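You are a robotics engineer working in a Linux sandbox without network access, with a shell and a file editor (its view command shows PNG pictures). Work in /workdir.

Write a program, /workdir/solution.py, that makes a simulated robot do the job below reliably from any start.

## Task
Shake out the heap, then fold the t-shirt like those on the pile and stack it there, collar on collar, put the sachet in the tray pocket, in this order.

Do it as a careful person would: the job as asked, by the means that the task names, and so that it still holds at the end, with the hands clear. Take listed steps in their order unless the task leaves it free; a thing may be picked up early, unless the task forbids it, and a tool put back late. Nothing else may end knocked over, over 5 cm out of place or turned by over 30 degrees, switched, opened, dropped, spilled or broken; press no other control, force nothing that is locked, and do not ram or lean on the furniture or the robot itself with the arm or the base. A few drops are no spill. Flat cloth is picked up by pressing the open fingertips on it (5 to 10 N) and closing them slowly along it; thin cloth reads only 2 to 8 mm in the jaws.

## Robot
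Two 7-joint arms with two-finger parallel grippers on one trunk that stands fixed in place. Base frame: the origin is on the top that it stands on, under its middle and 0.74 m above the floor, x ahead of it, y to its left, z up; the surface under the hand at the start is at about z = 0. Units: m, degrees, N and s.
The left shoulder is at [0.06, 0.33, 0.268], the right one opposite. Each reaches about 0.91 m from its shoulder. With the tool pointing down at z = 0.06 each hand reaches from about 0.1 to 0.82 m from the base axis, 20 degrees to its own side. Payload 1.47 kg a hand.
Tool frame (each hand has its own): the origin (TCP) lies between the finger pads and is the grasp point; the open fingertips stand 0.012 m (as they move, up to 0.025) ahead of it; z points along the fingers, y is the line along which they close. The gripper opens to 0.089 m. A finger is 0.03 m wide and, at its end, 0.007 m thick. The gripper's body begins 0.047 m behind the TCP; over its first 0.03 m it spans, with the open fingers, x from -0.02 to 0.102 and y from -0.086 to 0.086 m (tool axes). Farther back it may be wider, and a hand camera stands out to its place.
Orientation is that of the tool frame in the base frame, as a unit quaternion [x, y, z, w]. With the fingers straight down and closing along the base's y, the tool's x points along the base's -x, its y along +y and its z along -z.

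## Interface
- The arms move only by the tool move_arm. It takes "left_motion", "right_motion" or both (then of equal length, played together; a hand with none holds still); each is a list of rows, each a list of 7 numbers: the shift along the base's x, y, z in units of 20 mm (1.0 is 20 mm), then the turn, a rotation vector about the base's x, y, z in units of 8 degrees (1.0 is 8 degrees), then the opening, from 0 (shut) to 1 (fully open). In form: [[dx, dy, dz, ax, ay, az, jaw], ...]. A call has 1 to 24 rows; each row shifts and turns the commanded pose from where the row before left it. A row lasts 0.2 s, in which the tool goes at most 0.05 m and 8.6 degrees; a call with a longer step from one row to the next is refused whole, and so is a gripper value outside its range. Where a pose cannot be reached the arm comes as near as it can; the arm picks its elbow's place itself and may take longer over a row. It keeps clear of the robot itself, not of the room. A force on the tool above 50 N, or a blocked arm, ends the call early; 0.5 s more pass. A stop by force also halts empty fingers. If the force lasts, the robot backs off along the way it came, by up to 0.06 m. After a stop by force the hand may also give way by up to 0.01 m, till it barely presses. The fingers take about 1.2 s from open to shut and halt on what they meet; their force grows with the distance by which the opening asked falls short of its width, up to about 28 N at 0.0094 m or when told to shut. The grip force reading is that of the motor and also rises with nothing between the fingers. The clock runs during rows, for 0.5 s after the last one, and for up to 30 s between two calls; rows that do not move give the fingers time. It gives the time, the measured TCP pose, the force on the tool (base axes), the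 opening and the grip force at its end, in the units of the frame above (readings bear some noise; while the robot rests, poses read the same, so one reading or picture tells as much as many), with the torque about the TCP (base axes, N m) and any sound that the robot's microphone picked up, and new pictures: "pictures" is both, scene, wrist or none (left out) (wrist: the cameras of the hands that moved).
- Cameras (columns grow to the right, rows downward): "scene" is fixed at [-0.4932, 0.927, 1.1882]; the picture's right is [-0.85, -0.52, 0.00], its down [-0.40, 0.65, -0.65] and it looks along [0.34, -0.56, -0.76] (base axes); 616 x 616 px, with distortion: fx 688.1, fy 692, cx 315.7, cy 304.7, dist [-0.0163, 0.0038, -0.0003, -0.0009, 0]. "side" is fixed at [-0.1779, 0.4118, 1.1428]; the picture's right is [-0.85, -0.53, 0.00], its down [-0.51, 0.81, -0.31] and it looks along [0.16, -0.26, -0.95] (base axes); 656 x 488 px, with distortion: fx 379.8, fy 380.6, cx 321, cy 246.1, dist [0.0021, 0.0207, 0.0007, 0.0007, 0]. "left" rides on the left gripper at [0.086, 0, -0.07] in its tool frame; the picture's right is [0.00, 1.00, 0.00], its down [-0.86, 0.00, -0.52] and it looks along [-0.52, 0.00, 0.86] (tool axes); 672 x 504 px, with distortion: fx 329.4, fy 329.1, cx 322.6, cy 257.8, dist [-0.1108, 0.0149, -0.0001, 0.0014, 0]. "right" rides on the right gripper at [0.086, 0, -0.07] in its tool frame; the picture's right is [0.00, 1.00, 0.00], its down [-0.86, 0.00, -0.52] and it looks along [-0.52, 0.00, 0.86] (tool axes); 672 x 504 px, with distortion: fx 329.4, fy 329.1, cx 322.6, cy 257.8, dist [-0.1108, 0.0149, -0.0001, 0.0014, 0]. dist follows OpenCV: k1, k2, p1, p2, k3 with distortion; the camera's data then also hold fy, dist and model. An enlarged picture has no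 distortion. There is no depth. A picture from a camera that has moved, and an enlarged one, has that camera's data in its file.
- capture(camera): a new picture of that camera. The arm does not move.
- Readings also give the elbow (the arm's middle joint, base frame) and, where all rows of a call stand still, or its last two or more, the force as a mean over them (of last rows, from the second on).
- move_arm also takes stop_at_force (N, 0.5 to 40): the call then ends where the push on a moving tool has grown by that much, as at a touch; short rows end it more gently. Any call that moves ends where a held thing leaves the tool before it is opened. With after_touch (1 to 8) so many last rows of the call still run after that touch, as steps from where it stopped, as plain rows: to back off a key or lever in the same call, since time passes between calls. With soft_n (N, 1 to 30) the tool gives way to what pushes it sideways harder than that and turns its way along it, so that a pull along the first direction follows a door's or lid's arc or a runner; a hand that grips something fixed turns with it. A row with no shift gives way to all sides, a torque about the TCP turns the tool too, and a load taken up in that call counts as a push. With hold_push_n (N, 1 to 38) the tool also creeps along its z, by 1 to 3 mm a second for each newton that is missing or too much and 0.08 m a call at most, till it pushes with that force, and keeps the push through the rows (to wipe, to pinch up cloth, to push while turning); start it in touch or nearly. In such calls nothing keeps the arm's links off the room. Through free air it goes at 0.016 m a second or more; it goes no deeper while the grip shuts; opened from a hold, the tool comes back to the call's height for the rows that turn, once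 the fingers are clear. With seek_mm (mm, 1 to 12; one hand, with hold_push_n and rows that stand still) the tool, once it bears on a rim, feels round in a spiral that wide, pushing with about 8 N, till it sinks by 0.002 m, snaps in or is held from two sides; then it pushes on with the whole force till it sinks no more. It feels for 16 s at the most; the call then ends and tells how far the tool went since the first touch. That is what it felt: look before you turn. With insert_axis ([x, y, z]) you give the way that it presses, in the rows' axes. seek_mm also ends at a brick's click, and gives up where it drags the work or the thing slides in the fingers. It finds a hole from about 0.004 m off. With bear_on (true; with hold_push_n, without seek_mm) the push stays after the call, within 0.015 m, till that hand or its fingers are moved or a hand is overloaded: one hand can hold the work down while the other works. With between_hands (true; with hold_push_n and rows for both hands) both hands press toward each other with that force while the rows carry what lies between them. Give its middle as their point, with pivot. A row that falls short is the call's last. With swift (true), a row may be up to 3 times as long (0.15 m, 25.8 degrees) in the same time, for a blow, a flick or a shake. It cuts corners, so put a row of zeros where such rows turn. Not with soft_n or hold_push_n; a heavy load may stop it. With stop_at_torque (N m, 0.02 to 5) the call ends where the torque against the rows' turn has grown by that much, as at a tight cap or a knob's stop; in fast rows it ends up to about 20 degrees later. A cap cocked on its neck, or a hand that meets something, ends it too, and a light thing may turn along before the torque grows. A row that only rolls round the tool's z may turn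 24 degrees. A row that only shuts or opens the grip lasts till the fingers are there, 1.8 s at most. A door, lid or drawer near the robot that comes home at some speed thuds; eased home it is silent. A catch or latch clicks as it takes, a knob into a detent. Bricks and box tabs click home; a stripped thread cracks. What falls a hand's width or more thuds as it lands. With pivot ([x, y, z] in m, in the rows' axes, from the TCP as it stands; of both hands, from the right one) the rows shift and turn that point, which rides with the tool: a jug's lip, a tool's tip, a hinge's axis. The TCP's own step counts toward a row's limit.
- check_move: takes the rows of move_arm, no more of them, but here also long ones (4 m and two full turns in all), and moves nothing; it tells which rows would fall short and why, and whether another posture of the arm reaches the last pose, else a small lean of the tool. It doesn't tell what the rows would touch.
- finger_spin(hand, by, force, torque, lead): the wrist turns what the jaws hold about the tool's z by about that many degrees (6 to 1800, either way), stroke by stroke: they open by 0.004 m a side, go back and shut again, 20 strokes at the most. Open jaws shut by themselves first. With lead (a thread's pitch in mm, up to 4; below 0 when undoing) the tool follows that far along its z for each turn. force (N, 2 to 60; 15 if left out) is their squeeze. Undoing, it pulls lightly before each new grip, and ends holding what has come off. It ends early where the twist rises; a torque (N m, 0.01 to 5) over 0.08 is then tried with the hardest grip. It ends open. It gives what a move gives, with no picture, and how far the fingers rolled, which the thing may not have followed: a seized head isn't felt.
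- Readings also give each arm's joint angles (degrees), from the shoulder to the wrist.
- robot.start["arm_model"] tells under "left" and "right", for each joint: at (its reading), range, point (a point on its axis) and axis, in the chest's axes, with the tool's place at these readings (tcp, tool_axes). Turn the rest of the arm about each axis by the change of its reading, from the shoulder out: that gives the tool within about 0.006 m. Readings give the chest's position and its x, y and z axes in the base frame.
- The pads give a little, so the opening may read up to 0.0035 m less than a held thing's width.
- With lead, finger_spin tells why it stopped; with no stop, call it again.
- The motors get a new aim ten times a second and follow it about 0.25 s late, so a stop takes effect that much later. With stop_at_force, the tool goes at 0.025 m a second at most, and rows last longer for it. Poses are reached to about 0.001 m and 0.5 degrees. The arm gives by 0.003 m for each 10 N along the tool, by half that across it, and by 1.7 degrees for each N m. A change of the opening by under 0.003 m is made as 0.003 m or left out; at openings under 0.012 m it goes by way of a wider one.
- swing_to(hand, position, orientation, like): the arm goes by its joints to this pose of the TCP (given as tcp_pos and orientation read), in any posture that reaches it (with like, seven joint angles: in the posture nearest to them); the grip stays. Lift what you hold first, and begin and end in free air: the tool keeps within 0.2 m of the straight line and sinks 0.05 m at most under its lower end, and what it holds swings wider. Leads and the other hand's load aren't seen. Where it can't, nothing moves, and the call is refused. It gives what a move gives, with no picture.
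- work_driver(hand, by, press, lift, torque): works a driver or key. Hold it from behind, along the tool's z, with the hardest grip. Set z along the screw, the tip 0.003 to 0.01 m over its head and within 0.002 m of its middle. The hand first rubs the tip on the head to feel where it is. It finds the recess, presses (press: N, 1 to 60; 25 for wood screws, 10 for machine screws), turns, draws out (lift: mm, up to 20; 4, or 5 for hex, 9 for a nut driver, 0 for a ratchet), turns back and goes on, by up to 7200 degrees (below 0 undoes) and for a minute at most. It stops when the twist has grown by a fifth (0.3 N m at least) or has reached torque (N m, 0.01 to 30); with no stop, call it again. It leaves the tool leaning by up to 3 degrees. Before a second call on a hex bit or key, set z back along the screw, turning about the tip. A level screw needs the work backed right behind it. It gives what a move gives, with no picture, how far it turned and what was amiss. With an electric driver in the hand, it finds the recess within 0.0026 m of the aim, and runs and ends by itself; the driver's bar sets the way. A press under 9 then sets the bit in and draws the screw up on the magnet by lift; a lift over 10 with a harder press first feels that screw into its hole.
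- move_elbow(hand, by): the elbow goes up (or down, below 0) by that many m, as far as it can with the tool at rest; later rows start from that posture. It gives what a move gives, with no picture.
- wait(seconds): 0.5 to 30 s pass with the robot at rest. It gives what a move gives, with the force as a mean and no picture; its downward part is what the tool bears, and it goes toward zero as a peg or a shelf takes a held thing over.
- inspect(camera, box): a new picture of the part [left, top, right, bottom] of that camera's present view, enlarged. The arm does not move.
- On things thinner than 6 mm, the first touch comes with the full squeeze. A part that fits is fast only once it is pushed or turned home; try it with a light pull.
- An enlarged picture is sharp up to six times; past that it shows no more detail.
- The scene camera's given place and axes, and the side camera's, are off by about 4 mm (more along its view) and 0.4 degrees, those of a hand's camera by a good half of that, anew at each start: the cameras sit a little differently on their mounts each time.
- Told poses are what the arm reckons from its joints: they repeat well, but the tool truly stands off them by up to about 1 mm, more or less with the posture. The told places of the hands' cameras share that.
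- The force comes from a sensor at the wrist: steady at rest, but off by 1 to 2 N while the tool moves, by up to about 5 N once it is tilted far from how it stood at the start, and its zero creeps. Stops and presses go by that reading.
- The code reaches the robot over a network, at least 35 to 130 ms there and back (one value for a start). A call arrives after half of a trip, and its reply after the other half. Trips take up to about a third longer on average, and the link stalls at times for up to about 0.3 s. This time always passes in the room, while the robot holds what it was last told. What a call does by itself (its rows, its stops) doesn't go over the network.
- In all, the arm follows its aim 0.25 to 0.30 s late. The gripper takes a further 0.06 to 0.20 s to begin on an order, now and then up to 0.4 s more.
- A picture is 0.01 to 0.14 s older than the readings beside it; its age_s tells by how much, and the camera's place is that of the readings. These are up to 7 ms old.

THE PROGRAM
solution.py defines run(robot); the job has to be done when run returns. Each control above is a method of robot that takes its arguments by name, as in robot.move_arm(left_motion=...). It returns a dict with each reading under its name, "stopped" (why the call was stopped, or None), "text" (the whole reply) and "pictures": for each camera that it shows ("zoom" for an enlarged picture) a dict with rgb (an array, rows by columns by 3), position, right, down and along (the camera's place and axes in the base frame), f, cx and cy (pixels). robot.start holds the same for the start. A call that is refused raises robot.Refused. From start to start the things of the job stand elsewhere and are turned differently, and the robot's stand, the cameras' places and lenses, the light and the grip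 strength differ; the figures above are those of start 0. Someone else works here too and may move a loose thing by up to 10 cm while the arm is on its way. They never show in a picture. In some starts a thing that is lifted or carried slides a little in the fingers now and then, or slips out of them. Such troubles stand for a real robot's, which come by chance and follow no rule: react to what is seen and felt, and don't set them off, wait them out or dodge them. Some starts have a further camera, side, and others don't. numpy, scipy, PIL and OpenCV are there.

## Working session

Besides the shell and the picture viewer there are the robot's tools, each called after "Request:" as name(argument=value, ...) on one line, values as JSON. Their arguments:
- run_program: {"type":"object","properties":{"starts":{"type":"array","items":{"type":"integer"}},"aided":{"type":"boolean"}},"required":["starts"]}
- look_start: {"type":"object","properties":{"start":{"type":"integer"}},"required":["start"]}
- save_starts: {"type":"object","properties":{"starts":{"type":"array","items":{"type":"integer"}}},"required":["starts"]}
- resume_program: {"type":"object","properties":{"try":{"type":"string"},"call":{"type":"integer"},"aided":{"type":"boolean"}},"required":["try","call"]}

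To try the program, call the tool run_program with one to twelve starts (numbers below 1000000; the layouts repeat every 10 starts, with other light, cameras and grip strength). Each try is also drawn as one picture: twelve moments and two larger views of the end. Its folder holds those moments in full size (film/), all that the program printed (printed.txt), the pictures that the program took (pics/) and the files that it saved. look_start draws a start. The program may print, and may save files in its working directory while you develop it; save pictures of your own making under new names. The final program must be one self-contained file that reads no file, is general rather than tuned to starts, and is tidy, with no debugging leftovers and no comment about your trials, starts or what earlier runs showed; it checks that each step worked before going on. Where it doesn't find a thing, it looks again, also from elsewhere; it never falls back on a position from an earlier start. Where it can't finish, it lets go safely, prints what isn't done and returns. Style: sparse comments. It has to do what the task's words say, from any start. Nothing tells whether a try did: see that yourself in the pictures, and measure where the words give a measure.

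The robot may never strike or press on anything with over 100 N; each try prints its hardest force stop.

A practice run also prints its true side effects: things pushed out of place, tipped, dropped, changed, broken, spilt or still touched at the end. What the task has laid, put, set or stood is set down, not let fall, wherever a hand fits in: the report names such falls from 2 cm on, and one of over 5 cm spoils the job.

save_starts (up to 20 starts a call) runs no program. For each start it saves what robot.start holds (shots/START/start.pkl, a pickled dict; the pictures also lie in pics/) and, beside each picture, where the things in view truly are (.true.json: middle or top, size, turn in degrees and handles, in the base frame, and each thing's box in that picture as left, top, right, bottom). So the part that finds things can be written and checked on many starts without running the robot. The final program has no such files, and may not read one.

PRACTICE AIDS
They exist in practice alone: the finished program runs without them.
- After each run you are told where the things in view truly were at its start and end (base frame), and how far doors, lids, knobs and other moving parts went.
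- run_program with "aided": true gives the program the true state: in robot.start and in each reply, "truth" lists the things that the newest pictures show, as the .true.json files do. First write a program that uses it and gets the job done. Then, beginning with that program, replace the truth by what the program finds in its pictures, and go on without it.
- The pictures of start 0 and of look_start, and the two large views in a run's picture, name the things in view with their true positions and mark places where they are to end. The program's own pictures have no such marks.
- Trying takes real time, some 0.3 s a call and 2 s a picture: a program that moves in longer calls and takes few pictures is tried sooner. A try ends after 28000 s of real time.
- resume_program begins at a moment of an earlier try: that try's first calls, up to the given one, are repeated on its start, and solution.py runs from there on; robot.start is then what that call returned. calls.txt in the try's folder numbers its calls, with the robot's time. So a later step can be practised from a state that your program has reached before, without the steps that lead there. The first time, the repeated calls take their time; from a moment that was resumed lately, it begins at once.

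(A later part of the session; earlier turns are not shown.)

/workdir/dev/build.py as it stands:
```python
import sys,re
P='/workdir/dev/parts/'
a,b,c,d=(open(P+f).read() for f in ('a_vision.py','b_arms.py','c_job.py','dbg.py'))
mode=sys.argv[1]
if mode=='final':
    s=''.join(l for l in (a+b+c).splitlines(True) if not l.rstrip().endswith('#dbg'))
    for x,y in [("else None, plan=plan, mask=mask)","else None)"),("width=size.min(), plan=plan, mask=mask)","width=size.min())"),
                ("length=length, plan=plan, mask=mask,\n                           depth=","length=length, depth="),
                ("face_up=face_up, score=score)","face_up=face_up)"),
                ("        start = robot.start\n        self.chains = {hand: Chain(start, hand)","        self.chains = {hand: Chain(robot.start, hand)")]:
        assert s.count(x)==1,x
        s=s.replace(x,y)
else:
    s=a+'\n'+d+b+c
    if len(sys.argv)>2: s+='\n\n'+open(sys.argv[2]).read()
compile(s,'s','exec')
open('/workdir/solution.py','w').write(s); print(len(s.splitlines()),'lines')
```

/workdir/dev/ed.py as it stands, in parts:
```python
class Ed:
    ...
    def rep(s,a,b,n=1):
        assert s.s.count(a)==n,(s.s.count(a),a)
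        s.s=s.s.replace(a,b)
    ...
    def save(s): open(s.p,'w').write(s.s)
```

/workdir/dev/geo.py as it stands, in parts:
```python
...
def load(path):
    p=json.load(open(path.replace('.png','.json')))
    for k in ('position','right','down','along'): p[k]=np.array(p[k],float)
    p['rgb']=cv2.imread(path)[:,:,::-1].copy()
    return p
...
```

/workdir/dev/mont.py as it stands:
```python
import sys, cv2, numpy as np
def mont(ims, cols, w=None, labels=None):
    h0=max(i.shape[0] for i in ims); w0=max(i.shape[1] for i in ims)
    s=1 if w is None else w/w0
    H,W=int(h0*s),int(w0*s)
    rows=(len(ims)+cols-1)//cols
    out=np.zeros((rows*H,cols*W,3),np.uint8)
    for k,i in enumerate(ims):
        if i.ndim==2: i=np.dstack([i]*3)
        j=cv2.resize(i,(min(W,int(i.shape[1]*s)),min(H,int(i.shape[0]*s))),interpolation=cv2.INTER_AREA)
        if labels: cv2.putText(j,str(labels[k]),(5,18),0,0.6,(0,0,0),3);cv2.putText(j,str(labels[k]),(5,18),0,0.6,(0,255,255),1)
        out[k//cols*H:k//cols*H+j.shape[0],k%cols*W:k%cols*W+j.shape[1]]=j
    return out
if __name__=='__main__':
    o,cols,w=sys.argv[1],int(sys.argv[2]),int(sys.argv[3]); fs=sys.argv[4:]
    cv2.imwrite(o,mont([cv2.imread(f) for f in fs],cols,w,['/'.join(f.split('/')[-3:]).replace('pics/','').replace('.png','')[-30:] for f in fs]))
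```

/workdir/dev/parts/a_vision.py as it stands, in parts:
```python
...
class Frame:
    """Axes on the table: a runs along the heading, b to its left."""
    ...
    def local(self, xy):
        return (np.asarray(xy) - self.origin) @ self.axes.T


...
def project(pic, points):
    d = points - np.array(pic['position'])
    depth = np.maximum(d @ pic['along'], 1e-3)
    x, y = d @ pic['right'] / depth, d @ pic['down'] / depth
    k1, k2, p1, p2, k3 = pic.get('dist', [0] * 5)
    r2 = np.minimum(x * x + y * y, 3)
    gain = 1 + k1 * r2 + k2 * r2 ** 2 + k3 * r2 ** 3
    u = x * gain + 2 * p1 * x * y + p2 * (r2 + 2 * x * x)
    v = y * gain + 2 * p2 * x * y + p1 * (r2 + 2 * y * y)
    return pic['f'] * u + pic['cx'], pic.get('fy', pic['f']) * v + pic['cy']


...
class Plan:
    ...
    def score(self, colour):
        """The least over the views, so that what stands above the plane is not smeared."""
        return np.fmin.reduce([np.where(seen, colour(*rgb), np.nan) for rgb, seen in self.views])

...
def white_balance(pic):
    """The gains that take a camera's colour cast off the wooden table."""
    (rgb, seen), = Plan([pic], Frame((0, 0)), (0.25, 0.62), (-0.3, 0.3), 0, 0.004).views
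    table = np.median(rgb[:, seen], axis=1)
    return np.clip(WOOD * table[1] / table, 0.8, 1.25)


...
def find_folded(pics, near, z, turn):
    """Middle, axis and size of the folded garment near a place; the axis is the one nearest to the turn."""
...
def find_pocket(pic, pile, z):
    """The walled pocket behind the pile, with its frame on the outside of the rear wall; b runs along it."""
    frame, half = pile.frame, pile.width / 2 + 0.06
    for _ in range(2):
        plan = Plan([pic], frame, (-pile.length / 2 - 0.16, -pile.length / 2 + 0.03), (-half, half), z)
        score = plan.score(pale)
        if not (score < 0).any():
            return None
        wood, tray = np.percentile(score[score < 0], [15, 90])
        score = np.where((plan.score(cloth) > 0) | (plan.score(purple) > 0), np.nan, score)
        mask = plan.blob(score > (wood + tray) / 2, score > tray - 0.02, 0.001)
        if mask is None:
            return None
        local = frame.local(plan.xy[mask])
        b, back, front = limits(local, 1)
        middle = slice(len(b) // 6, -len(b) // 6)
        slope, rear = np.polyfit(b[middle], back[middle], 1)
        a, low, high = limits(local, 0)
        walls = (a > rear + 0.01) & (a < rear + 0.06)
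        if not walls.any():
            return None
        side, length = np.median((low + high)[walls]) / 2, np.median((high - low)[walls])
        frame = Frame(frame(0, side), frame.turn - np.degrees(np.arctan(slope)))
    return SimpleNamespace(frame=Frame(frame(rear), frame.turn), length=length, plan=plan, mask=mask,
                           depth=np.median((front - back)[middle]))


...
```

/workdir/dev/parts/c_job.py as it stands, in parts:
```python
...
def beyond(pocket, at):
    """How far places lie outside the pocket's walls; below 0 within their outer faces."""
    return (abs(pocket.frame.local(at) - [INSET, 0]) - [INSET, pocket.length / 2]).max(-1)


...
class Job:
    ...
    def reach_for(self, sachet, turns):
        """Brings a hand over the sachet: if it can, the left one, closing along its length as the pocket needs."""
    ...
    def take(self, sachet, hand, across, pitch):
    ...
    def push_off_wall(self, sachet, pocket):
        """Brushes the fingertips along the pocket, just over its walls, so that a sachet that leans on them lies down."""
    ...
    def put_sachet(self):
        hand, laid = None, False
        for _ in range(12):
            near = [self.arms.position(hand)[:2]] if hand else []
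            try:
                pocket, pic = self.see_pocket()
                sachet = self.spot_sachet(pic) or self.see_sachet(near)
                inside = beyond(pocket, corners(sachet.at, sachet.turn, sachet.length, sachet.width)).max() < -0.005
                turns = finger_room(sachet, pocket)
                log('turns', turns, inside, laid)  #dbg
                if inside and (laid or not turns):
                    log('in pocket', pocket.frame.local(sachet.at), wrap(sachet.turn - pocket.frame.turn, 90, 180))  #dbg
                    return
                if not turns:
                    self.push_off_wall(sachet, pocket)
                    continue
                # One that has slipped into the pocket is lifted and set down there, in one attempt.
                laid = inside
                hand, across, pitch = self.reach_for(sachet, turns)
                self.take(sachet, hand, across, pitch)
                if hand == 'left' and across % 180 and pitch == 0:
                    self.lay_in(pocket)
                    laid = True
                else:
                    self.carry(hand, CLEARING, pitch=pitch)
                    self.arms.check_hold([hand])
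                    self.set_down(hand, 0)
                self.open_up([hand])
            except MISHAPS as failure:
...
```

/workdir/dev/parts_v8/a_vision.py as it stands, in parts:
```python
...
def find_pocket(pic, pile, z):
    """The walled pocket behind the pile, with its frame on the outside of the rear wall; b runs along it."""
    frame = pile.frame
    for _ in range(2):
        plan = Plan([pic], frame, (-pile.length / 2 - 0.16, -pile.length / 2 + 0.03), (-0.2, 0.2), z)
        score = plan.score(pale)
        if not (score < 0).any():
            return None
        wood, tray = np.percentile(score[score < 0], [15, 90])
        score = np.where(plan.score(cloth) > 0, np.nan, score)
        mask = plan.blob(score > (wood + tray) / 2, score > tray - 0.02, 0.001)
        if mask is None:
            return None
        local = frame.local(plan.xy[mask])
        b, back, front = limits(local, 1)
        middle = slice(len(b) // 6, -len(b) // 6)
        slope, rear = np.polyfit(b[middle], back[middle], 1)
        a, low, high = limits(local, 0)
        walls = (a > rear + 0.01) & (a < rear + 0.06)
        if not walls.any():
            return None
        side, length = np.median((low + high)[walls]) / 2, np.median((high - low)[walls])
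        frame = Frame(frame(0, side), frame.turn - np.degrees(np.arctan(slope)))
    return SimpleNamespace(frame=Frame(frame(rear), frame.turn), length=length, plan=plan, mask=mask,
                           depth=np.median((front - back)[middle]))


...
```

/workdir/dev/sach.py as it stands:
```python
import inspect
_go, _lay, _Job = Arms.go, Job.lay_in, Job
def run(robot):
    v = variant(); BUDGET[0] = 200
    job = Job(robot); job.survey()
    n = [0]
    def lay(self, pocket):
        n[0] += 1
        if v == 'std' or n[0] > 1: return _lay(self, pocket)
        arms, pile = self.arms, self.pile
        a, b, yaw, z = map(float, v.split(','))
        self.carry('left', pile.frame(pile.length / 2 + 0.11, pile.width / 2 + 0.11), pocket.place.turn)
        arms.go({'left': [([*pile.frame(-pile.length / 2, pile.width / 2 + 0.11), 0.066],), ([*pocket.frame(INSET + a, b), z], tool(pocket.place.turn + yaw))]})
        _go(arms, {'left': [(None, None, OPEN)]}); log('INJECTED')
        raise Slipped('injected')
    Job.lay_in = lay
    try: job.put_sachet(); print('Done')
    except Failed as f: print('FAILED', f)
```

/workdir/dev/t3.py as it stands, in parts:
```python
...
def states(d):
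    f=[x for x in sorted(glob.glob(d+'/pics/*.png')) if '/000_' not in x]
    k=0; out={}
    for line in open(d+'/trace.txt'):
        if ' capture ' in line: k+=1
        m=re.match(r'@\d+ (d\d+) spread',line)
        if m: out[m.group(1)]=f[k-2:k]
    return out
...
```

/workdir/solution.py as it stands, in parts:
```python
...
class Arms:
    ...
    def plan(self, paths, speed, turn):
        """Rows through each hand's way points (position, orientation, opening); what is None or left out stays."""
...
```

Request:
run_program(starts=[30,31,32,33,34,35,36,37,38,39,43,45], aided=false)

```text
start 30: the program ran to its end; ended at 162 s after 95 calls; force stops 0; side effects: linen sachet was dropped, not set down; sachet was let fall 9 cm into its place; picture: runs/045_start30/film.png
truly, at the start (base frame, m): blue t-shirt middle [0.323, -0.261, 0.028], its own corners (two of the hem, then the upper outer ends) [[0.26, -0.244, 0.002], [0.29, -0.331, 0.002], [0.32, -0.357, 0.001], [0.278, -0.179, 0.001]], the middle of its top edge [0.423, -0.28, 0.002], 20% lying open; sachet middle [0.075, -0.155, 0.011], turned -110.0 degrees; tray pocket top [0.001, 0.541, 0.008], turned 92.0 degrees
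truly, at the end (base frame, m): blue t-shirt middle [0.323, -0.261, 0.028], its own corners (two of the hem, then the upper outer ends) [[0.26, -0.244, 0.002], [0.29, -0.331, 0.002], [0.32, -0.357, 0.001], [0.278, -0.179, 0.001]], the middle of its top edge [0.423, -0.28, 0.002], 20% lying open; sachet middle [-0.001, 0.592, 0.019], turned -179.0 degrees; tray pocket top [0.001, 0.541, 0.008], turned 92.0 degrees; folded t-shirt middle [0.168, 0.544, 0.039], turned -88.0 degrees; linen tray middle [0.126, 0.545, 0.013], turned -88.0 degrees; folded t-shirt middle [0.177, 0.547, 0.018], turned -89.0 degrees
variant 0,0.08,50,0.13
Taking the sachet again: injected
Done

start 31: the program ran to its end; ended at 82 s after 50 calls; force stops 0; side effects: sachet was let fall 4 cm into its place; picture: runs/045_start31/film.png
truly, at the start (base frame, m): blue t-shirt middle [0.324, -0.181, 0.028], its own corners (two of the hem, then the upper outer ends) [[0.259, -0.176, 0.002], [0.305, -0.256, 0.002], [0.34, -0.276, 0.001], [0.265, -0.109, 0.001]], the middle of its top edge [0.426, -0.181, 0.002], 21% lying open; sachet middle [0.081, -0.141, 0.011], turned -115.0 degrees; tray pocket top [-0.014, 0.533, 0.008], turned 95.0 degrees
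truly, at the end (base frame, m): blue t-shirt middle [0.324, -0.181, 0.028], its own corners (two of the hem, then the upper outer ends) [[0.259, -0.176, 0.002], [0.305, -0.256, 0.002], [0.34, -0.276, 0.001], [0.265, -0.109, 0.001]], the middle of its top edge [0.426, -0.181, 0.002], 21% lying open; sachet middle [-0.02, 0.611, 0.019], turned 2.0 degrees; tray pocket top [-0.014, 0.533, 0.008], turned 95.0 degrees; folded t-shirt middle [0.152, 0.546, 0.039], turned -84.0 degrees; linen tray middle [0.111, 0.545, 0.013], turned -85.0 degrees; folded t-shirt middle [0.162, 0.553, 0.018], turned -85.0 degrees
variant 0,0.08,0,0.066
Taking the sachet again: injected
Done

start 32: the program ran to its end; ended at 77 s after 50 calls; force stops 0; side effects: sachet was let fall 3 cm into its place; picture: runs/045_start32/film.png
truly, at the start (base frame, m): blue t-shirt middle [0.322, -0.241, 0.028], its own corners (two of the hem, then the upper outer ends) [[0.263, -0.212, 0.002], [0.276, -0.303, 0.002], [0.301, -0.335, 0.001], [0.293, -0.152, 0.001]], the middle of its top edge [0.417, -0.279, 0.002], 20% lying open; sachet middle [0.063, -0.142, 0.011], turned -123.0 degrees; tray pocket top [0.008, 0.574, 0.008], turned 88.0 degrees; crank wheel middle [0.434, 0.2, 0.775], turned -90.0 degrees; lid board middle [0.519, 0.135, 0.746], turned -90.0 degrees
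truly, at the end (base frame, m): blue t-shirt middle [0.322, -0.241, 0.028], its own corners (two of the hem, then the upper outer ends) [[0.263, -0.212, 0.002], [0.276, -0.303, 0.002], [0.301, -0.335, 0.001], [0.293, -0.152, 0.001]], the middle of its top edge [0.417, -0.279, 0.002], 20% lying open; sachet middle [0.011, 0.638, 0.019], turned -2.0 degrees; tray pocket top [0.008, 0.574, 0.008], turned 88.0 degrees; folded t-shirt middle [0.174, 0.565, 0.039], turned -92.0 degrees; linen tray middle [0.132, 0.569, 0.013], turned -92.0 degrees; folded t-shirt middle [0.181, 0.565, 0.018], turned -93.0 degrees
variant 0,0.06,0,0.066
Taking the sachet again: injected
Done

start 33: the program ran to its end; ended at 100 s after 67 calls; force stops 0; side effects: none; picture: runs/045_start33/film.png
truly, at the start (base frame, m): blue t-shirt middle [0.326, -0.269, 0.028], its own corners (two of the hem, then the upper outer ends) [[0.264, -0.249, 0.002], [0.289, -0.337, 0.002], [0.318, -0.366, 0.001], [0.286, -0.185, 0.001]], the middle of its top edge [0.425, -0.294, 0.002], 20% lying open; sachet middle [0.097, -0.112, 0.011], turned -103.0 degrees; tray pocket top [-0.013, 0.545, 0.008], turned 100.0 degrees; crank wheel middle [0.434, 0.2, 0.775], turned -90.0 degrees; lid board middle [0.519, 0.135, 0.746], turned -90.0 degrees
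truly, at the end (base frame, m): blue t-shirt middle [0.326, -0.269, 0.028], its own corners (two of the hem, then the upper outer ends) [[0.264, -0.249, 0.002], [0.289, -0.337, 0.002], [0.318, -0.366, 0.001], [0.286, -0.185, 0.001]], the middle of its top edge [0.425, -0.294, 0.002], 20% lying open; sachet middle [-0.021, 0.583, 0.019], turned 9.0 degrees; tray pocket top [-0.013, 0.545, 0.008], turned 100.0 degrees; folded t-shirt middle [0.152, 0.57, 0.039], turned -80.0 degrees; linen tray middle [0.111, 0.566, 0.013], turned -80.0 degrees; folded t-shirt middle [0.161, 0.579, 0.018], turned -81.0 degrees
variant 0,0.04,0,0.066
Taking the sachet again: injected
Done

start 34: the program ran to its end; ended at 165 s after 106 calls; force stops 0; side effects: none; picture: runs/045_start34/film.png
truly, at the start (base frame, m): blue t-shirt middle [0.336, -0.162, 0.028], its own corners (two of the hem, then the upper outer ends) [[0.272, -0.146, 0.002], [0.304, -0.233, 0.002], [0.335, -0.259, 0.001], [0.289, -0.081, 0.001]], the middle of its top edge [0.436, -0.179, 0.002], 20% lying open; sachet middle [0.11, -0.163, 0.011], turned -64.0 degrees; tray pocket top [-0.015, 0.571, 0.008], turned 93.0 degrees; crank wheel middle [0.434, 0.2, 0.775], turned -90.0 degrees; lid board middle [0.519, 0.135, 0.746], turned -90.0 degrees
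truly, at the end (base frame, m): blue t-shirt middle [0.336, -0.162, 0.028], its own corners (two of the hem, then the upper outer ends) [[0.272, -0.146, 0.002], [0.304, -0.233, 0.002], [0.335, -0.259, 0.001], [0.289, -0.081, 0.001]], the middle of its top edge [0.436, -0.179, 0.002], 20% lying open; sachet middle [-0.017, 0.582, 0.019], turned 3.0 degrees; tray pocket top [-0.015, 0.571, 0.008], turned 93.0 degrees; folded t-shirt middle [0.152, 0.577, 0.039], turned -86.0 degrees; linen tray middle [0.11, 0.577, 0.013], turned -87.0 degrees; folded t-shirt middle [0.161, 0.581, 0.018], turned -88.0 degrees
variant 0,0.125,0,0.066
Taking the sachet again: injected
Taking the sachet again: the sachet has moved
Taking the sachet again: the sachet has moved
Done

start 35: the program ran to its end; ended at 86 s after 50 calls; force stops 0; side effects: sachet was let fall 4 cm into its place; picture: runs/045_start35/film.png
truly, at the start (base frame, m): blue t-shirt middle [0.339, -0.179, 0.028], its own corners (two of the hem, then the upper outer ends) [[0.278, -0.157, 0.002], [0.3, -0.246, 0.002], [0.329, -0.275, 0.001], [0.301, -0.094, 0.001]], the middle of its top edge [0.437, -0.206, 0.002], 20% lying open; sachet middle [0.072, -0.156, 0.011], turned -75.0 degrees; tray pocket top [0.022, 0.523, 0.008], turned 106.0 degrees; lid board middle [0.519, 0.135, 0.746], turned -90.0 degrees
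truly, at the end (base frame, m): blue t-shirt middle [0.339, -0.179, 0.028], its own corners (two of the hem, then the upper outer ends) [[0.278, -0.157, 0.002], [0.3, -0.246, 0.002], [0.329, -0.275, 0.001], [0.301, -0.094, 0.001]], the middle of its top edge [0.437, -0.206, 0.002], 20% lying open; sachet middle [-0.001, 0.601, 0.019], turned -165.0 degrees; tray pocket top [0.022, 0.523, 0.008], turned 106.0 degrees; folded t-shirt middle [0.183, 0.566, 0.039], turned -74.0 degrees; linen tray middle [0.143, 0.557, 0.013], turned -74.0 degrees; folded t-shirt middle [0.191, 0.573, 0.018], turned -75.0 degrees
variant 0,0.095,0,0.066
Taking the sachet again: injected
Done

start 36: the program ran to its end; ended at 204 s after 141 calls; force stops 0; side effects: sachet was let fall 3 cm into its place; picture: runs/045_start36/film.png
truly, at the start (base frame, m): blue t-shirt middle [0.345, -0.198, 0.028], its own corners (two of the hem, then the upper outer ends) [[0.281, -0.183, 0.002], [0.314, -0.269, 0.002], [0.345, -0.295, 0.001], [0.297, -0.118, 0.001]], the middle of its top edge [0.446, -0.214, 0.002], 20% lying open; sachet middle [0.092, -0.159, 0.011], turned -86.0 degrees; tray pocket top [0.019, 0.575, 0.008], turned 88.0 degrees
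truly, at the end (base frame, m): blue t-shirt middle [0.345, -0.198, 0.028], its own corners (two of the hem, then the upper outer ends) [[0.281, -0.183, 0.002], [0.314, -0.269, 0.002], [0.345, -0.295, 0.001], [0.297, -0.118, 0.001]], the middle of its top edge [0.446, -0.214, 0.002], 20% lying open; sachet middle [0.027, 0.672, 0.023], turned 174.0 degrees; tray pocket top [0.022, 0.577, 0.008], turned 85.0 degrees; folded t-shirt middle [0.187, 0.56, 0.039], turned -94.0 degrees; linen tray middle [0.146, 0.568, 0.013], turned -95.0 degrees; folded t-shirt middle [0.194, 0.558, 0.018], turned -95.0 degrees
variant 0,0.105,0,0.066
Taking the sachet again: injected
Taking the sachet again: a finger came down on something
Taking the sachet again: a finger came down on something
Taking the sachet again: a finger came down on something
Taking the sachet again: a finger came down on something
Taking the sachet again: the sachet is out of reach
Taking the sachet again: the sachet is out of reach
Taking the sachet again: the sachet is out of reach
Taking the sachet again: the sachet is out of reach
Taking the sachet again: the sachet is out of reach
Taking the sachet again: the sachet is out of reach
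FAILED the sachet could not be put in the pocket

start 37: the program ran to its end; ended at 147 s after 88 calls; force stops 0; side effects: none; picture: runs/045_start37/film.png
truly, at the start (base frame, m): blue t-shirt middle [0.342, -0.175, 0.028], its own corners (two of the hem, then the upper outer ends) [[0.281, -0.15, 0.002], [0.3, -0.24, 0.002], [0.327, -0.27, 0.001], [0.307, -0.088, 0.001]], the middle of its top edge [0.438, -0.206, 0.002], 21% lying open; sachet middle [0.076, -0.141, 0.011], turned -95.0 degrees; tray pocket top [-0.006, 0.576, 0.008], turned 88.0 degrees; lid board middle [0.519, 0.135, 0.746], turned -90.0 degrees
truly, at the end (base frame, m): blue t-shirt middle [0.342, -0.175, 0.028], its own corners (two of the hem, then the upper outer ends) [[0.281, -0.15, 0.002], [0.3, -0.24, 0.002], [0.327, -0.27, 0.001], [0.307, -0.088, 0.001]], the middle of its top edge [0.438, -0.206, 0.002], 21% lying open; sachet middle [-0.006, 0.589, 0.019], turned 177.0 degrees; tray pocket top [-0.006, 0.576, 0.008], turned 88.0 degrees; folded t-shirt middle [0.161, 0.569, 0.039], turned -91.0 degrees; linen tray middle [0.119, 0.573, 0.013], turned -92.0 degrees; folded t-shirt middle [0.168, 0.569, 0.018], turned -92.0 degrees
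variant 0.003,0.14,0,0.066
Taking the sachet again: injected
Done

start 38: the program ran to its end; ended at 120 s after 70 calls; force stops 0; side effects: none; picture: runs/045_start38/film.png
truly, at the start (base frame, m): blue t-shirt middle [0.353, -0.16, 0.028], its own corners (two of the hem, then the upper outer ends) [[0.288, -0.159, 0.002], [0.338, -0.236, 0.002], [0.374, -0.255, 0.001], [0.29, -0.092, 0.001]], the middle of its top edge [0.455, -0.155, 0.002], 20% lying open; sachet middle [0.163, -0.142, 0.011], turned -110.0 degrees; tray pocket top [0.025, 0.549, 0.008], turned 88.0 degrees
truly, at the end (base frame, m): blue t-shirt middle [0.353, -0.16, 0.028], its own corners (two of the hem, then the upper outer ends) [[0.288, -0.159, 0.002], [0.338, -0.236, 0.002], [0.374, -0.255, 0.001], [0.29, -0.092, 0.001]], the middle of its top edge [0.455, -0.155, 0.002], 20% lying open; sachet middle [0.026, 0.592, 0.019], turned -2.0 degrees; tray pocket top [0.025, 0.549, 0.008], turned 88.0 degrees; folded t-shirt middle [0.191, 0.541, 0.039], turned -91.0 degrees; linen tray middle [0.15, 0.545, 0.013], turned -92.0 degrees; folded t-shirt middle [0.198, 0.541, 0.018], turned -93.0 degrees
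variant 0.03,0.185,0,0.066
Taking the sachet again: injected
Done

start 39: the program ran to its end; ended at 152 s after 88 calls; force stops 0; side effects: none; picture: runs/045_start39/film.png
truly, at the start (base frame, m): blue t-shirt middle [0.36, -0.195, 0.028], its own corners (two of the hem, then the upper outer ends) [[0.295, -0.199, 0.002], [0.35, -0.272, 0.002], [0.388, -0.288, 0.001], [0.292, -0.131, 0.001]], the middle of its top edge [0.461, -0.183, 0.002], 20% lying open; sachet middle [0.069, -0.125, 0.011], turned -103.0 degrees; tray pocket top [-0.01, 0.545, 0.008], turned 99.0 degrees; lid board middle [0.519, 0.135, 0.746], turned -90.0 degrees
truly, at the end (base frame, m): blue t-shirt middle [0.36, -0.195, 0.028], its own corners (two of the hem, then the upper outer ends) [[0.295, -0.199, 0.002], [0.35, -0.272, 0.002], [0.388, -0.288, 0.001], [0.292, -0.131, 0.001]], the middle of its top edge [0.461, -0.183, 0.002], 20% lying open; sachet middle [-0.017, 0.582, 0.019], turned -171.0 degrees; tray pocket top [-0.01, 0.544, 0.008], turned 99.0 degrees; folded t-shirt middle [0.154, 0.568, 0.039], turned -80.0 degrees; linen tray middle [0.113, 0.564, 0.013], turned -81.0 degrees; folded t-shirt middle [0.163, 0.577, 0.018], turned -82.0 degrees
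variant 0.005,0.16,0,0.066
Taking the sachet again: injected
Done

start 43: the program ran to its end; ended at 118 s after 71 calls; force stops 0; side effects: none; picture: runs/045_start43/film.png
truly, at the start (base frame, m): blue t-shirt middle [0.326, -0.269, 0.028], its own corners (two of the hem, then the upper outer ends) [[0.264, -0.249, 0.002], [0.289, -0.337, 0.002], [0.318, -0.366, 0.001], [0.286, -0.185, 0.001]], the middle of its top edge [0.425, -0.294, 0.002], 20% lying open; sachet middle [0.097, -0.112, 0.011], turned -103.0 degrees; tray pocket top [-0.013, 0.545, 0.008], turned 100.0 degrees
truly, at the end (base frame, m): blue t-shirt middle [0.326, -0.269, 0.028], its own corners (two of the hem, then the upper outer ends) [[0.264, -0.249, 0.002], [0.289, -0.337, 0.002], [0.318, -0.366, 0.001], [0.286, -0.185, 0.001]], the middle of its top edge [0.425, -0.294, 0.002], 20% lying open; sachet middle [-0.019, 0.584, 0.019], turned -171.0 degrees; tray pocket top [-0.013, 0.545, 0.008], turned 100.0 degrees; folded t-shirt middle [0.152, 0.57, 0.039], turned -80.0 degrees; linen tray middle [0.111, 0.566, 0.013], turned -80.0 degrees; folded t-shirt middle [0.161, 0.579, 0.018], turned -81.0 degrees
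variant 0.15,0.2,0,0.066
Taking the sachet again: injected
Done

start 45: the program ran to its end; ended at 120 s after 89 calls; force stops 0; side effects: sachet was let fall 3 cm into its place; picture: runs/045_start45/film.png
truly, at the start (base frame, m): blue t-shirt middle [0.339, -0.179, 0.028], its own corners (two of the hem, then the upper outer ends) [[0.278, -0.157, 0.002], [0.3, -0.246, 0.002], [0.329, -0.275, 0.001], [0.301, -0.094, 0.001]], the middle of its top edge [0.437, -0.206, 0.002], 20% lying open; sachet middle [0.072, -0.156, 0.011], turned -75.0 degrees; tray pocket top [0.022, 0.523, 0.008], turned 106.0 degrees; lid board middle [0.519, 0.135, 0.746], turned -90.0 degrees
truly, at the end (base frame, m): blue t-shirt middle [0.339, -0.179, 0.028], its own corners (two of the hem, then the upper outer ends) [[0.278, -0.157, 0.002], [0.3, -0.246, 0.002], [0.329, -0.275, 0.001], [0.301, -0.094, 0.001]], the middle of its top edge [0.437, -0.206, 0.002], 20% lying open; sachet middle [0.0, 0.613, 0.022], turned -165.0 degrees; tray pocket top [0.022, 0.523, 0.008], turned 106.0 degrees; folded t-shirt middle [0.183, 0.566, 0.039], turned -74.0 degrees; linen tray middle [0.143, 0.557, 0.013], turned -74.0 degrees; folded t-shirt middle [0.191, 0.573, 0.018], turned -75.0 degrees
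variant 0,0.115,0,0.066
Taking the sachet again: injected
Taking the sachet again: the sachet is out of reach
Taking the sachet again: the sachet is out of reach
Taking the sachet again: the sachet is out of reach
Taking the sachet again: the sachet is out of reach
Taking the sachet again: the sachet is out of reach
Taking the sachet again: the sachet is out of reach
Taking the sachet again: the sachet is out of reach
Taking the sachet again: the sachet is out of reach
Taking the sachet again: the sachet is out of reach
Taking the sachet again: the sachet is out of reach
FAILED the sachet could not be put in the pocket
```

```bash
cd /workdir; for s in 30 36 45 34 32; do echo == $s; awk '/INJECTED/{p=1} p' runs/045_start$s/log.txt | grep -v "pocket2" | sed -E 's/frame: F//; s/, (length|width|depth|turn|at)://g' | cut -c1-110 | head -$([ $s = 32 ] && echo 7 || echo 26); done; A=runs/045_start; python dev/mont.py view/a.jpg 4 420 $(ls ${A}36/pics/*left.png | sed -n '10,13p') $(ls ${A}45/pics/*left.png | sed -n '10,11p') $(ls ${A}30/pics/*left.png | sed -n '10,11p')
```

```text
== 30
@45 INJECTED
@45 FAILED injected
@50 d06 pocket {([-0.044  0.54 ] 1.2) 0.249 0.095}
@50 d07 sachet {at: [-0.001  0.623] -38.660, z: 0.020 0.071 0.046}
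@50 turns [] False False
@50 push off 0.045 0.081 -1.000 -0.043
@57 d08 pocket {([-0.044  0.541] 1.2) 0.248 0.095}
@57 d09 sachet {at: [0.    0.599] -8.531, z: 0.020 0.069 0.044}
@57 turns [0, 180] True False
@59 take left 0 0
@61 hover {at: [0.  0.6] -8.531, z: 0.020 0.069 0.044}
@63 hover {at: [0.    0.601] -8.746, z: 0.020 0.069 0.044}
@66 grip 0.049
@74 d10 pocket {([-0.044  0.541] 1.0) 0.249 0.099}
@76 d11 sachet {at: [0.42  0.029] 29.055, z: 0.012 0.068 0.044}
@76 turns [90, 270, 0, 180] False True
@78 take left 90 0
@80 hover {at: [0.419 0.03 ] 29.055, z: 0.012 0.068 0.044}
@82 hover {at: [0.419 0.03 ] 29.055, z: 0.012 0.068 0.045}
@85 grip 0.070
@91 height 0.020
@95 d13 pocket {([-0.044  0.541] 1.2) 0.248 0.099}
@95 d14 sachet {at: [-0.     0.592] 90.924, z: 0.020 0.068 0.044}
@95 turns [90, 270] True True
@95 in pocket [0.045 0.051] 89.759
== 36
@45 INJECTED
@45 FAILED injected
@50 d06 pocket {([-0.03   0.542] -2.3) 0.192 0.101}
@50 d07 sachet {at: [0.019 0.674] 87.955, z: 0.020 0.069 0.045}
@50 turns [0, 180] False False
@52 take left 180 12
@54 hover {at: [0.02  0.671] 0.000, z: 0.020 0.048 0.040}
@56 hover {at: [0.012 0.68 ] 112.932, z: 0.020 0.085 0.050}
@58 hover {at: [0.019 0.684] 90.000, z: 0.020 0.094 0.053}
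@60 hover {at: [0.023 0.683] 87.274, z: 0.020 0.096 0.051}
@62 FAILED a finger came down on something
@67 d08 pocket {([-0.029  0.542] -2.8) 0.192 0.101}
@67 d09 sachet {at: [0.021 0.672] 87.510, z: 0.020 0.070 0.045}
@67 turns [0, 180] False False
@69 take left 180 12
@71 hover {at: [0.022 0.669] 0.000, z: 0.020 0.048 0.040}
@73 hover {at: [0.013 0.678] 111.038, z: 0.020 0.083 0.050}
@75 hover {at: [0.021 0.681] 88.698, z: 0.020 0.094 0.052}
@77 hover {at: [0.025 0.681] 86.634, z: 0.020 0.096 0.051}
@79 FAILED a finger came down on something
@84 d10 pocket {([-0.029  0.542] -3.9) 0.190 0.101}
@84 d11 sachet {at: [0.025 0.671] 86.424, z: 0.020 0.070 0.046}
@84 turns [0, 180] False False
@86 take left 180 12
@88 hover {at: [0.026 0.669] -2.291, z: 0.020 0.048 0.043}
@90 hover {at: [0.019 0.677] 106.390, z: 0.020 0.081 0.052}
== 45
@45 INJECTED
@45 FAILED injected
@50 d06 pocket {([-0.008  0.457] 16.6) 0.222 0.095}
@50 d07 sachet {at: [-0.     0.613] 104.036, z: 0.020 0.071 0.045}
@50 turns [0, 180] False False
@50 FAILED the sachet is out of reach
@54 d08 pocket {([-0.008  0.457] 16.5) 0.221 0.094}
@54 d09 sachet {at: [0.    0.613] 104.036, z: 0.020 0.071 0.046}
@54 turns [0, 180] False False
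@54 FAILED the sachet is out of reach
@58 d10 pocket {([-0.008  0.456] 16.5) 0.222 0.094}
@58 d11 sachet {at: [-0.     0.613] 103.325, z: 0.020 0.071 0.045}
@58 turns [0, 180] False False
@58 FAILED the sachet is out of reach
@62 d12 pocket {([-0.008  0.457] 16.6) 0.224 0.094}
@62 d13 sachet {at: [0.    0.613] 104.036, z: 0.020 0.071 0.045}
@62 turns [0, 180] False False
@62 FAILED the sachet is out of reach
@66 d14 pocket {([-0.008  0.456] 16.6) 0.221 0.094}
@66 d15 sachet {at: [0.    0.613] 104.036, z: 0.020 0.071 0.046}
@66 turns [0, 180] False False
@66 FAILED the sachet is out of reach
@70 d16 pocket {([-0.008  0.457] 16.6) 0.221 0.095}
@70 d17 sachet {at: [-0.     0.613] 102.724, z: 0.020 0.071 0.045}
@70 turns [0, 180] False False
@70 FAILED the sachet is out of reach
== 34
@45 INJECTED
@45 FAILED injected
@50 d06 pocket {([-0.064  0.565] 2.4) 0.238 0.100}
@50 d07 sachet {at: [-0.029  0.714] 8.130, z: 0.012 0.046 0.026}
@50 turns [90, 270] False False
@52 take left 270 0
@54 hover {at: [-0.02   0.691] 92.045, z: 0.012 0.078 0.055}
@56 hover {at: [-0.002  0.706] 0.000, z: 0.012 0.088 0.036}
@58 hover {at: [-0.033  0.72 ] 8.973, z: 0.012 0.055 0.030}
@60 hover None
@60 FAILED the sachet has moved
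@65 d08 pocket {([-0.064  0.57 ] 2.5) 0.250 0.100}
@65 d09 sachet {at: [-0.029  0.714] 7.595, z: 0.012 0.046 0.026}
@65 turns [90, 270] False False
@67 take left 270 0
@69 hover {at: [-0.02   0.691] 93.122, z: 0.012 0.078 0.056}
@71 hover {at: [-0.002  0.706] 0.000, z: 0.012 0.089 0.035}
@73 hover {at: [-0.032  0.72 ] 10.620, z: 0.012 0.054 0.029}
@75 hover None
@75 FAILED the sachet has moved
@80 d10 pocket {([-0.063  0.57 ] 2.6) 0.249 0.100}
@80 d11 sachet {at: [-0.028  0.714] 0.000, z: 0.012 0.045 0.025}
@80 turns [] False False
@80 push off 0.042 0.142 1.000 0.018
@87 d12 pocket {([-0.064  0.57 ] 2.5) 0.250 0.100}
@87 d13 sachet {at: [-0.03   0.766] 92.770, z: 0.012 0.069 0.044}
== 32
@45 INJECTED
@45 FAILED injected
@50 d06 pocket {([-0.038  0.579] -2.2) 0.248 0.091}
@50 d07 sachet {at: [0.01 0.64] 88.091, z: 0.020 0.068 0.044}
@50 turns [] True False
@50 in pocket [0.046 0.064] 90.291
```

View /workdir/view/a.jpg

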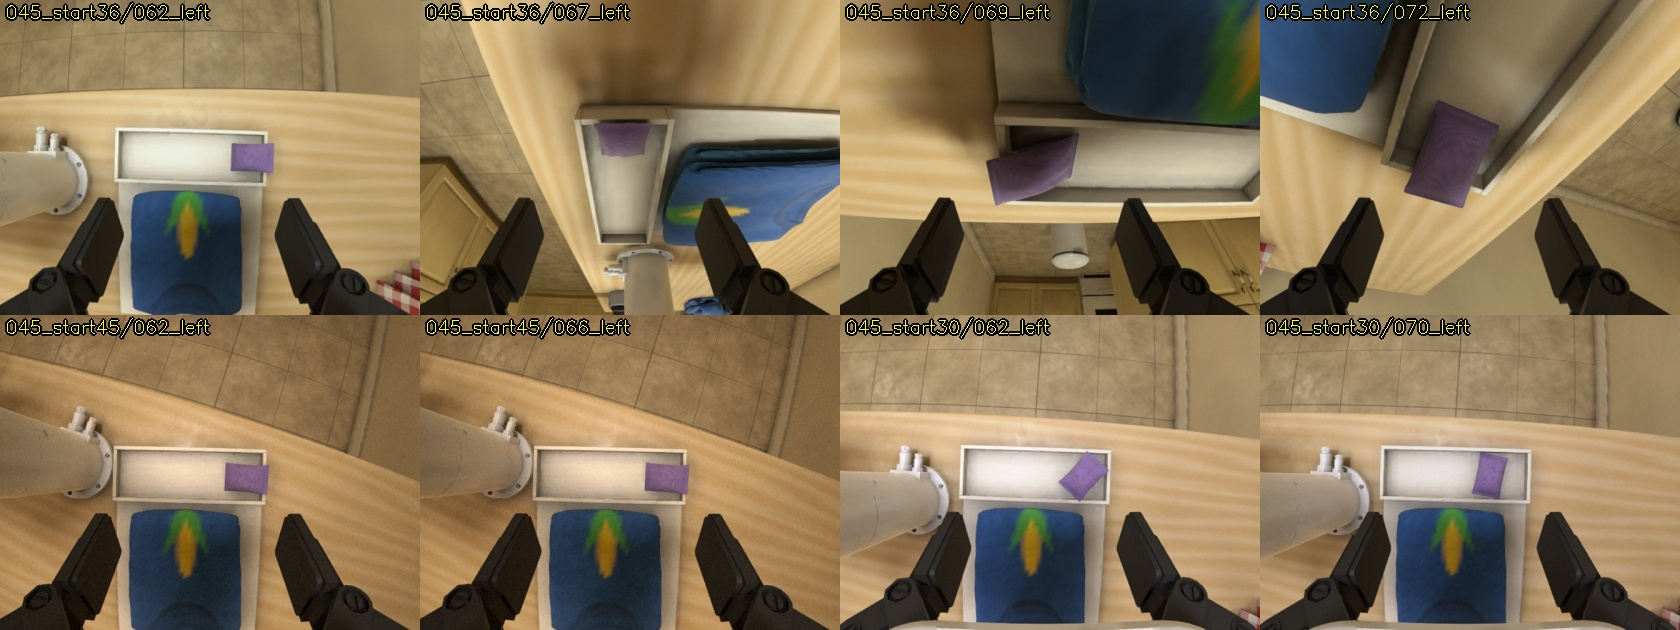

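```bash
cd /workdir; python - <<'E'
import sys; sys.path.insert(0,'dev')
from ed import Ed
e=Ed('a_vision.py')
e.rep("score = np.where((plan.score(cloth) > 0) | (plan.score(purple) > 0), np.nan, score)","score = np.where(plan.score(cloth) > 0, np.nan, score)")
e.rep("walls = (a > rear + 0.01) & (a < rear + 0.06)","walls = (a > rear + 0.004) & (a < rear + 0.018)")
e.save()
e=Ed('c_job.py')
e.rep("        hand, laid = None, False\n","        hand, laid, missed = None, False, False\n")
e.rep("""                if not turns:
                    self.push_off_wall(sachet, pocket)
""","""                if not turns or (missed and beyond(pocket, sachet.at) < 0.04 and sachet.z < self.pile.z):
                    missed = False
                    self.push_off_wall(sachet, pocket)
""")
e.rep("""                laid = inside
                hand, across, pitch = self.reach_for(sachet, turns)
                self.take(sachet, hand, across, pitch)
""","""                laid, missed = inside, True
                hand, across, pitch = self.reach_for(sachet, turns)
                self.take(sachet, hand, across, pitch)
                missed = False
""")
e.save()
E
python dev/build.py dev dev/sach.py; cat > dev/t_pocket.py <<'E'
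import sys,glob,re,json
sys.path[:0]=['/workdir','/workdir/dev']
from solution import *
from geo import load
TR={0:(0.001,0.541,92),1:(-0.014,0.533,95),2:(0.008,0.574,88),3:(-0.013,0.545,100),4:(-0.015,0.571,93),5:(0.022,0.523,106),6:(0.019,0.575,88),7:(-0.006,0.576,88),8:(0.025,0.549,88),9:(-0.011,0.545,99)}
for d in sorted(glob.glob('/workdir/runs/04[35]_*')):
    s=int(d.split('start')[1]); P=[f for f in sorted(glob.glob(d+'/pics/*.png')) if '/000_' not in f]
    L=[f for f in P if 'left' in f]; g=white_balance(load(L[0]))
    def pic(f,**k): p=load(f); return dict(p,rgb=p['rgb']*g,**k)
    pile=find_folded([pic(L[1])],np.array([0.17,0.55]),0.04,0)
    out=[];held=[]
    x,y,t=TR[s%10]; T=Frame((x,y),t-90)
    for f in L[3:]:
        p=load(f) if False else json.load(open(f.replace('png','json')))
        c=np.array(p['position'])
        if abs(p['along'][2]+1)<0.001 and abs(c[2]-0.36)<0.005 and c[0]<0.1 and c[1]>0.45:
            k=find_pocket(pic(f),pile,0.026); out.append(k and [*T.local(k.frame(0.045))*1000,k.frame.turn-T.turn,k.length*1000])
        elif abs(c[2]-0.136)<0.004 and c[0]<-0.03 and c[1]>0.5:
            k=find_pocket(pic(f,holding=True),pile,0.026); held.append(k and [T.local(k.frame(0.045))[0]*1000,k.length*1000])
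    o=np.array([v for v in out if v])
    print(d[-12:],len(out)-len(o),o.min(0).round(),o.max(0).round(),[v and np.round(v).tolist() for v in held])
E
python dev/t_pocket.py
```

```text
1325 lines
043_start126 0 [ -1.  -1.  -0. 249.] [ -0.  -1.  -0. 250.] []
043_start127 0 [ -0.  -3.  -0. 253.] [  0.  -2.  -0. 253.] []
043_start128 0 [ -4.  -1.  -0. 249.] [ -3.  -0.   0. 250.] []
043_start129 0 [ -4.  -7.  -1. 253.] [ -3.  -3.  -0. 253.] []
043_start130 0 [ -0.  -2.  -1. 252.] [  1.  -0.  -0. 253.] []
043_start131 0 [ -4.  -0.  -0. 249.] [ -3.   1.  -0. 249.] []
043_start132 0 [ -4.  -1.  -0. 251.] [ -4.   0.  -0. 252.] []
043_start133 0 [ -0.   3.  -0. 249.] [ -0.   3.  -0. 250.] []
043_start134 0 [  0.   0.  -1. 249.] [  0.   1.  -1. 249.] []
043_start135 0 [ -3. -15.  -2. 251.] [ -2.   6.   0. 279.] []
043_start136 0 [  1.  -1.   0. 249.] [  1.  -1.   0. 249.] []
043_start137 0 [ -1.  -3.   0. 253.] [ -1.  -2.   0. 253.] []
/045_start30 0 [ -1.  -0.  -1. 248.] [  0.   2.  -1. 249.] [[3.0, 212.0]]
/045_start31 0 [ -2.  -2.  -0. 252.] [ -2.  -1.  -0. 252.] []
/045_start32 0 [ -1.   2.  -0. 248.] [ -1.   3.  -0. 248.] []
/045_start33 0 [ -3.  -3.  -1. 252.] [ -3.  -3.  -1. 252.] [[-0.0, 224.0]]
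/045_start34 0 [ -4.   0.  -0. 248.] [ -4.   1.  -0. 250.] [[-1.0, 142.0], [-1.0, 146.0]]
/045_start35 0 [ -2. -16.   0. 280.] [ -2. -15.   0. 280.] []
/045_start36 0 [ -3.  -6.  -3. 252.] [  0.  -2.  -0. 252.] []
/045_start37 0 [ -1.   2.  -1. 250.] [ -1.   4.  -0. 251.] [[1.0, 252.0]]
/045_start38 0 [ -4.   4.  -1. 248.] [ -3.   5.  -0. 248.] [[-2.0, 220.0]]
/045_start39 0 [ -0.  -2.  -1. 251.] [ -0.  -1.  -1. 251.] [[1.0, 223.0]]
/045_start43 0 [ -2.  -1.  -1. 248.] [ -1.   0.  -1. 249.] [[-1.0, 220.0]]
/045_start45 0 [ -3. -17.  -0. 279.] [ -2. -15.   0. 279.] []
```

```bash
cd /workdir; ls; ls dev; cat dev/build.py; cat dev/sach.py; cat dev/queue.txt; wc -l dev/parts/*
```

```text
dev
pics
runs
shots
solution.py
start0
view
base.py
build.py
clr.py
dm.py
ed.py
ends.py
exp.py
fake.py
final_043.py
final_v1.py
fits.pkl
geo.py
hemfit.py
hemfit2.py
inj.py
kin.py
mk.sh
mkset.py
mont.py
nosachet.py
or.py
parts
parts_v1
parts_v2
parts_v3
parts_v4
parts_v5
parts_v6
parts_v7
parts_v7b
parts_v8
pick.py
queue.lock
queue.txt
replay.py
replay2.py
sach.py
seq.py
set020.pkl
sh.py
smoke.py
sq.py
t1.py
t2.py
t3.py
t_pocket.py
tow.py
tp.py
truth0.json
truth1.json
truth2.json
truth3.json
truth4.json
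truth5.json
truth6.json
truth7.json
truth8.json
truth9.json
x1.py
x2.py
x3.py
x4.py
x5.py
x6.py
x7.py
zoomc.py
import sys,re
P='/workdir/dev/parts/'
a,b,c,d=(open(P+f).read() for f in ('a_vision.py','b_arms.py','c_job.py','dbg.py'))
mode=sys.argv[1]
if mode=='final':
    s=''.join(l for l in (a+b+c).splitlines(True) if not l.rstrip().endswith('#dbg'))
    for x,y in [("else None, plan=plan, mask=mask)","else None)"),("width=size.min(), plan=plan, mask=mask)","width=size.min())"),
                ("length=length, plan=plan, mask=mask,\n                           depth=","length=length, depth="),
                ("face_up=face_up, score=score)","face_up=face_up)"),
                ("        start = robot.start\n        self.chains = {hand: Chain(start, hand)","        self.chains = {hand: Chain(robot.start, hand)")]:
        assert s.count(x)==1,x
        s=s.replace(x,y)
else:
    s=a+'\n'+d+b+c
    if len(sys.argv)>2: s+='\n\n'+open(sys.argv[2]).read()
compile(s,'s','exec')
open('/workdir/solution.py','w').write(s); print(len(s.splitlines()),'lines')
import inspect
_go, _lay, _Job = Arms.go, Job.lay_in, Job
def run(robot):
    v = variant(); BUDGET[0] = 200
    job = Job(robot); job.survey()
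    n = [0]
    def lay(self, pocket):
        n[0] += 1
        if v == 'std' or n[0] > 1: return _lay(self, pocket)
        arms, pile = self.arms, self.pile
        a, b, yaw, z = map(float, v.split(','))
        self.carry('left', pile.frame(pile.length / 2 + 0.11, pile.width / 2 + 0.11), pocket.place.turn)
        arms.go({'left': [([*pile.frame(-pile.length / 2, pile.width / 2 + 0.11), 0.066],), ([*pocket.frame(INSET + a, b), z], tool(pocket.place.turn + yaw))]})
        _go(arms, {'left': [(None, None, OPEN)]}); log('INJECTED')
        raise Slipped('injected')
    Job.lay_in = lay
    try: job.put_sachet(); print('Done')
    except Failed as f: print('FAILED', f)
  359 dev/parts/a_vision.py
  290 dev/parts/b_arms.py
  610 dev/parts/c_job.py
   45 dev/parts/dbg.py
 1304 total
```

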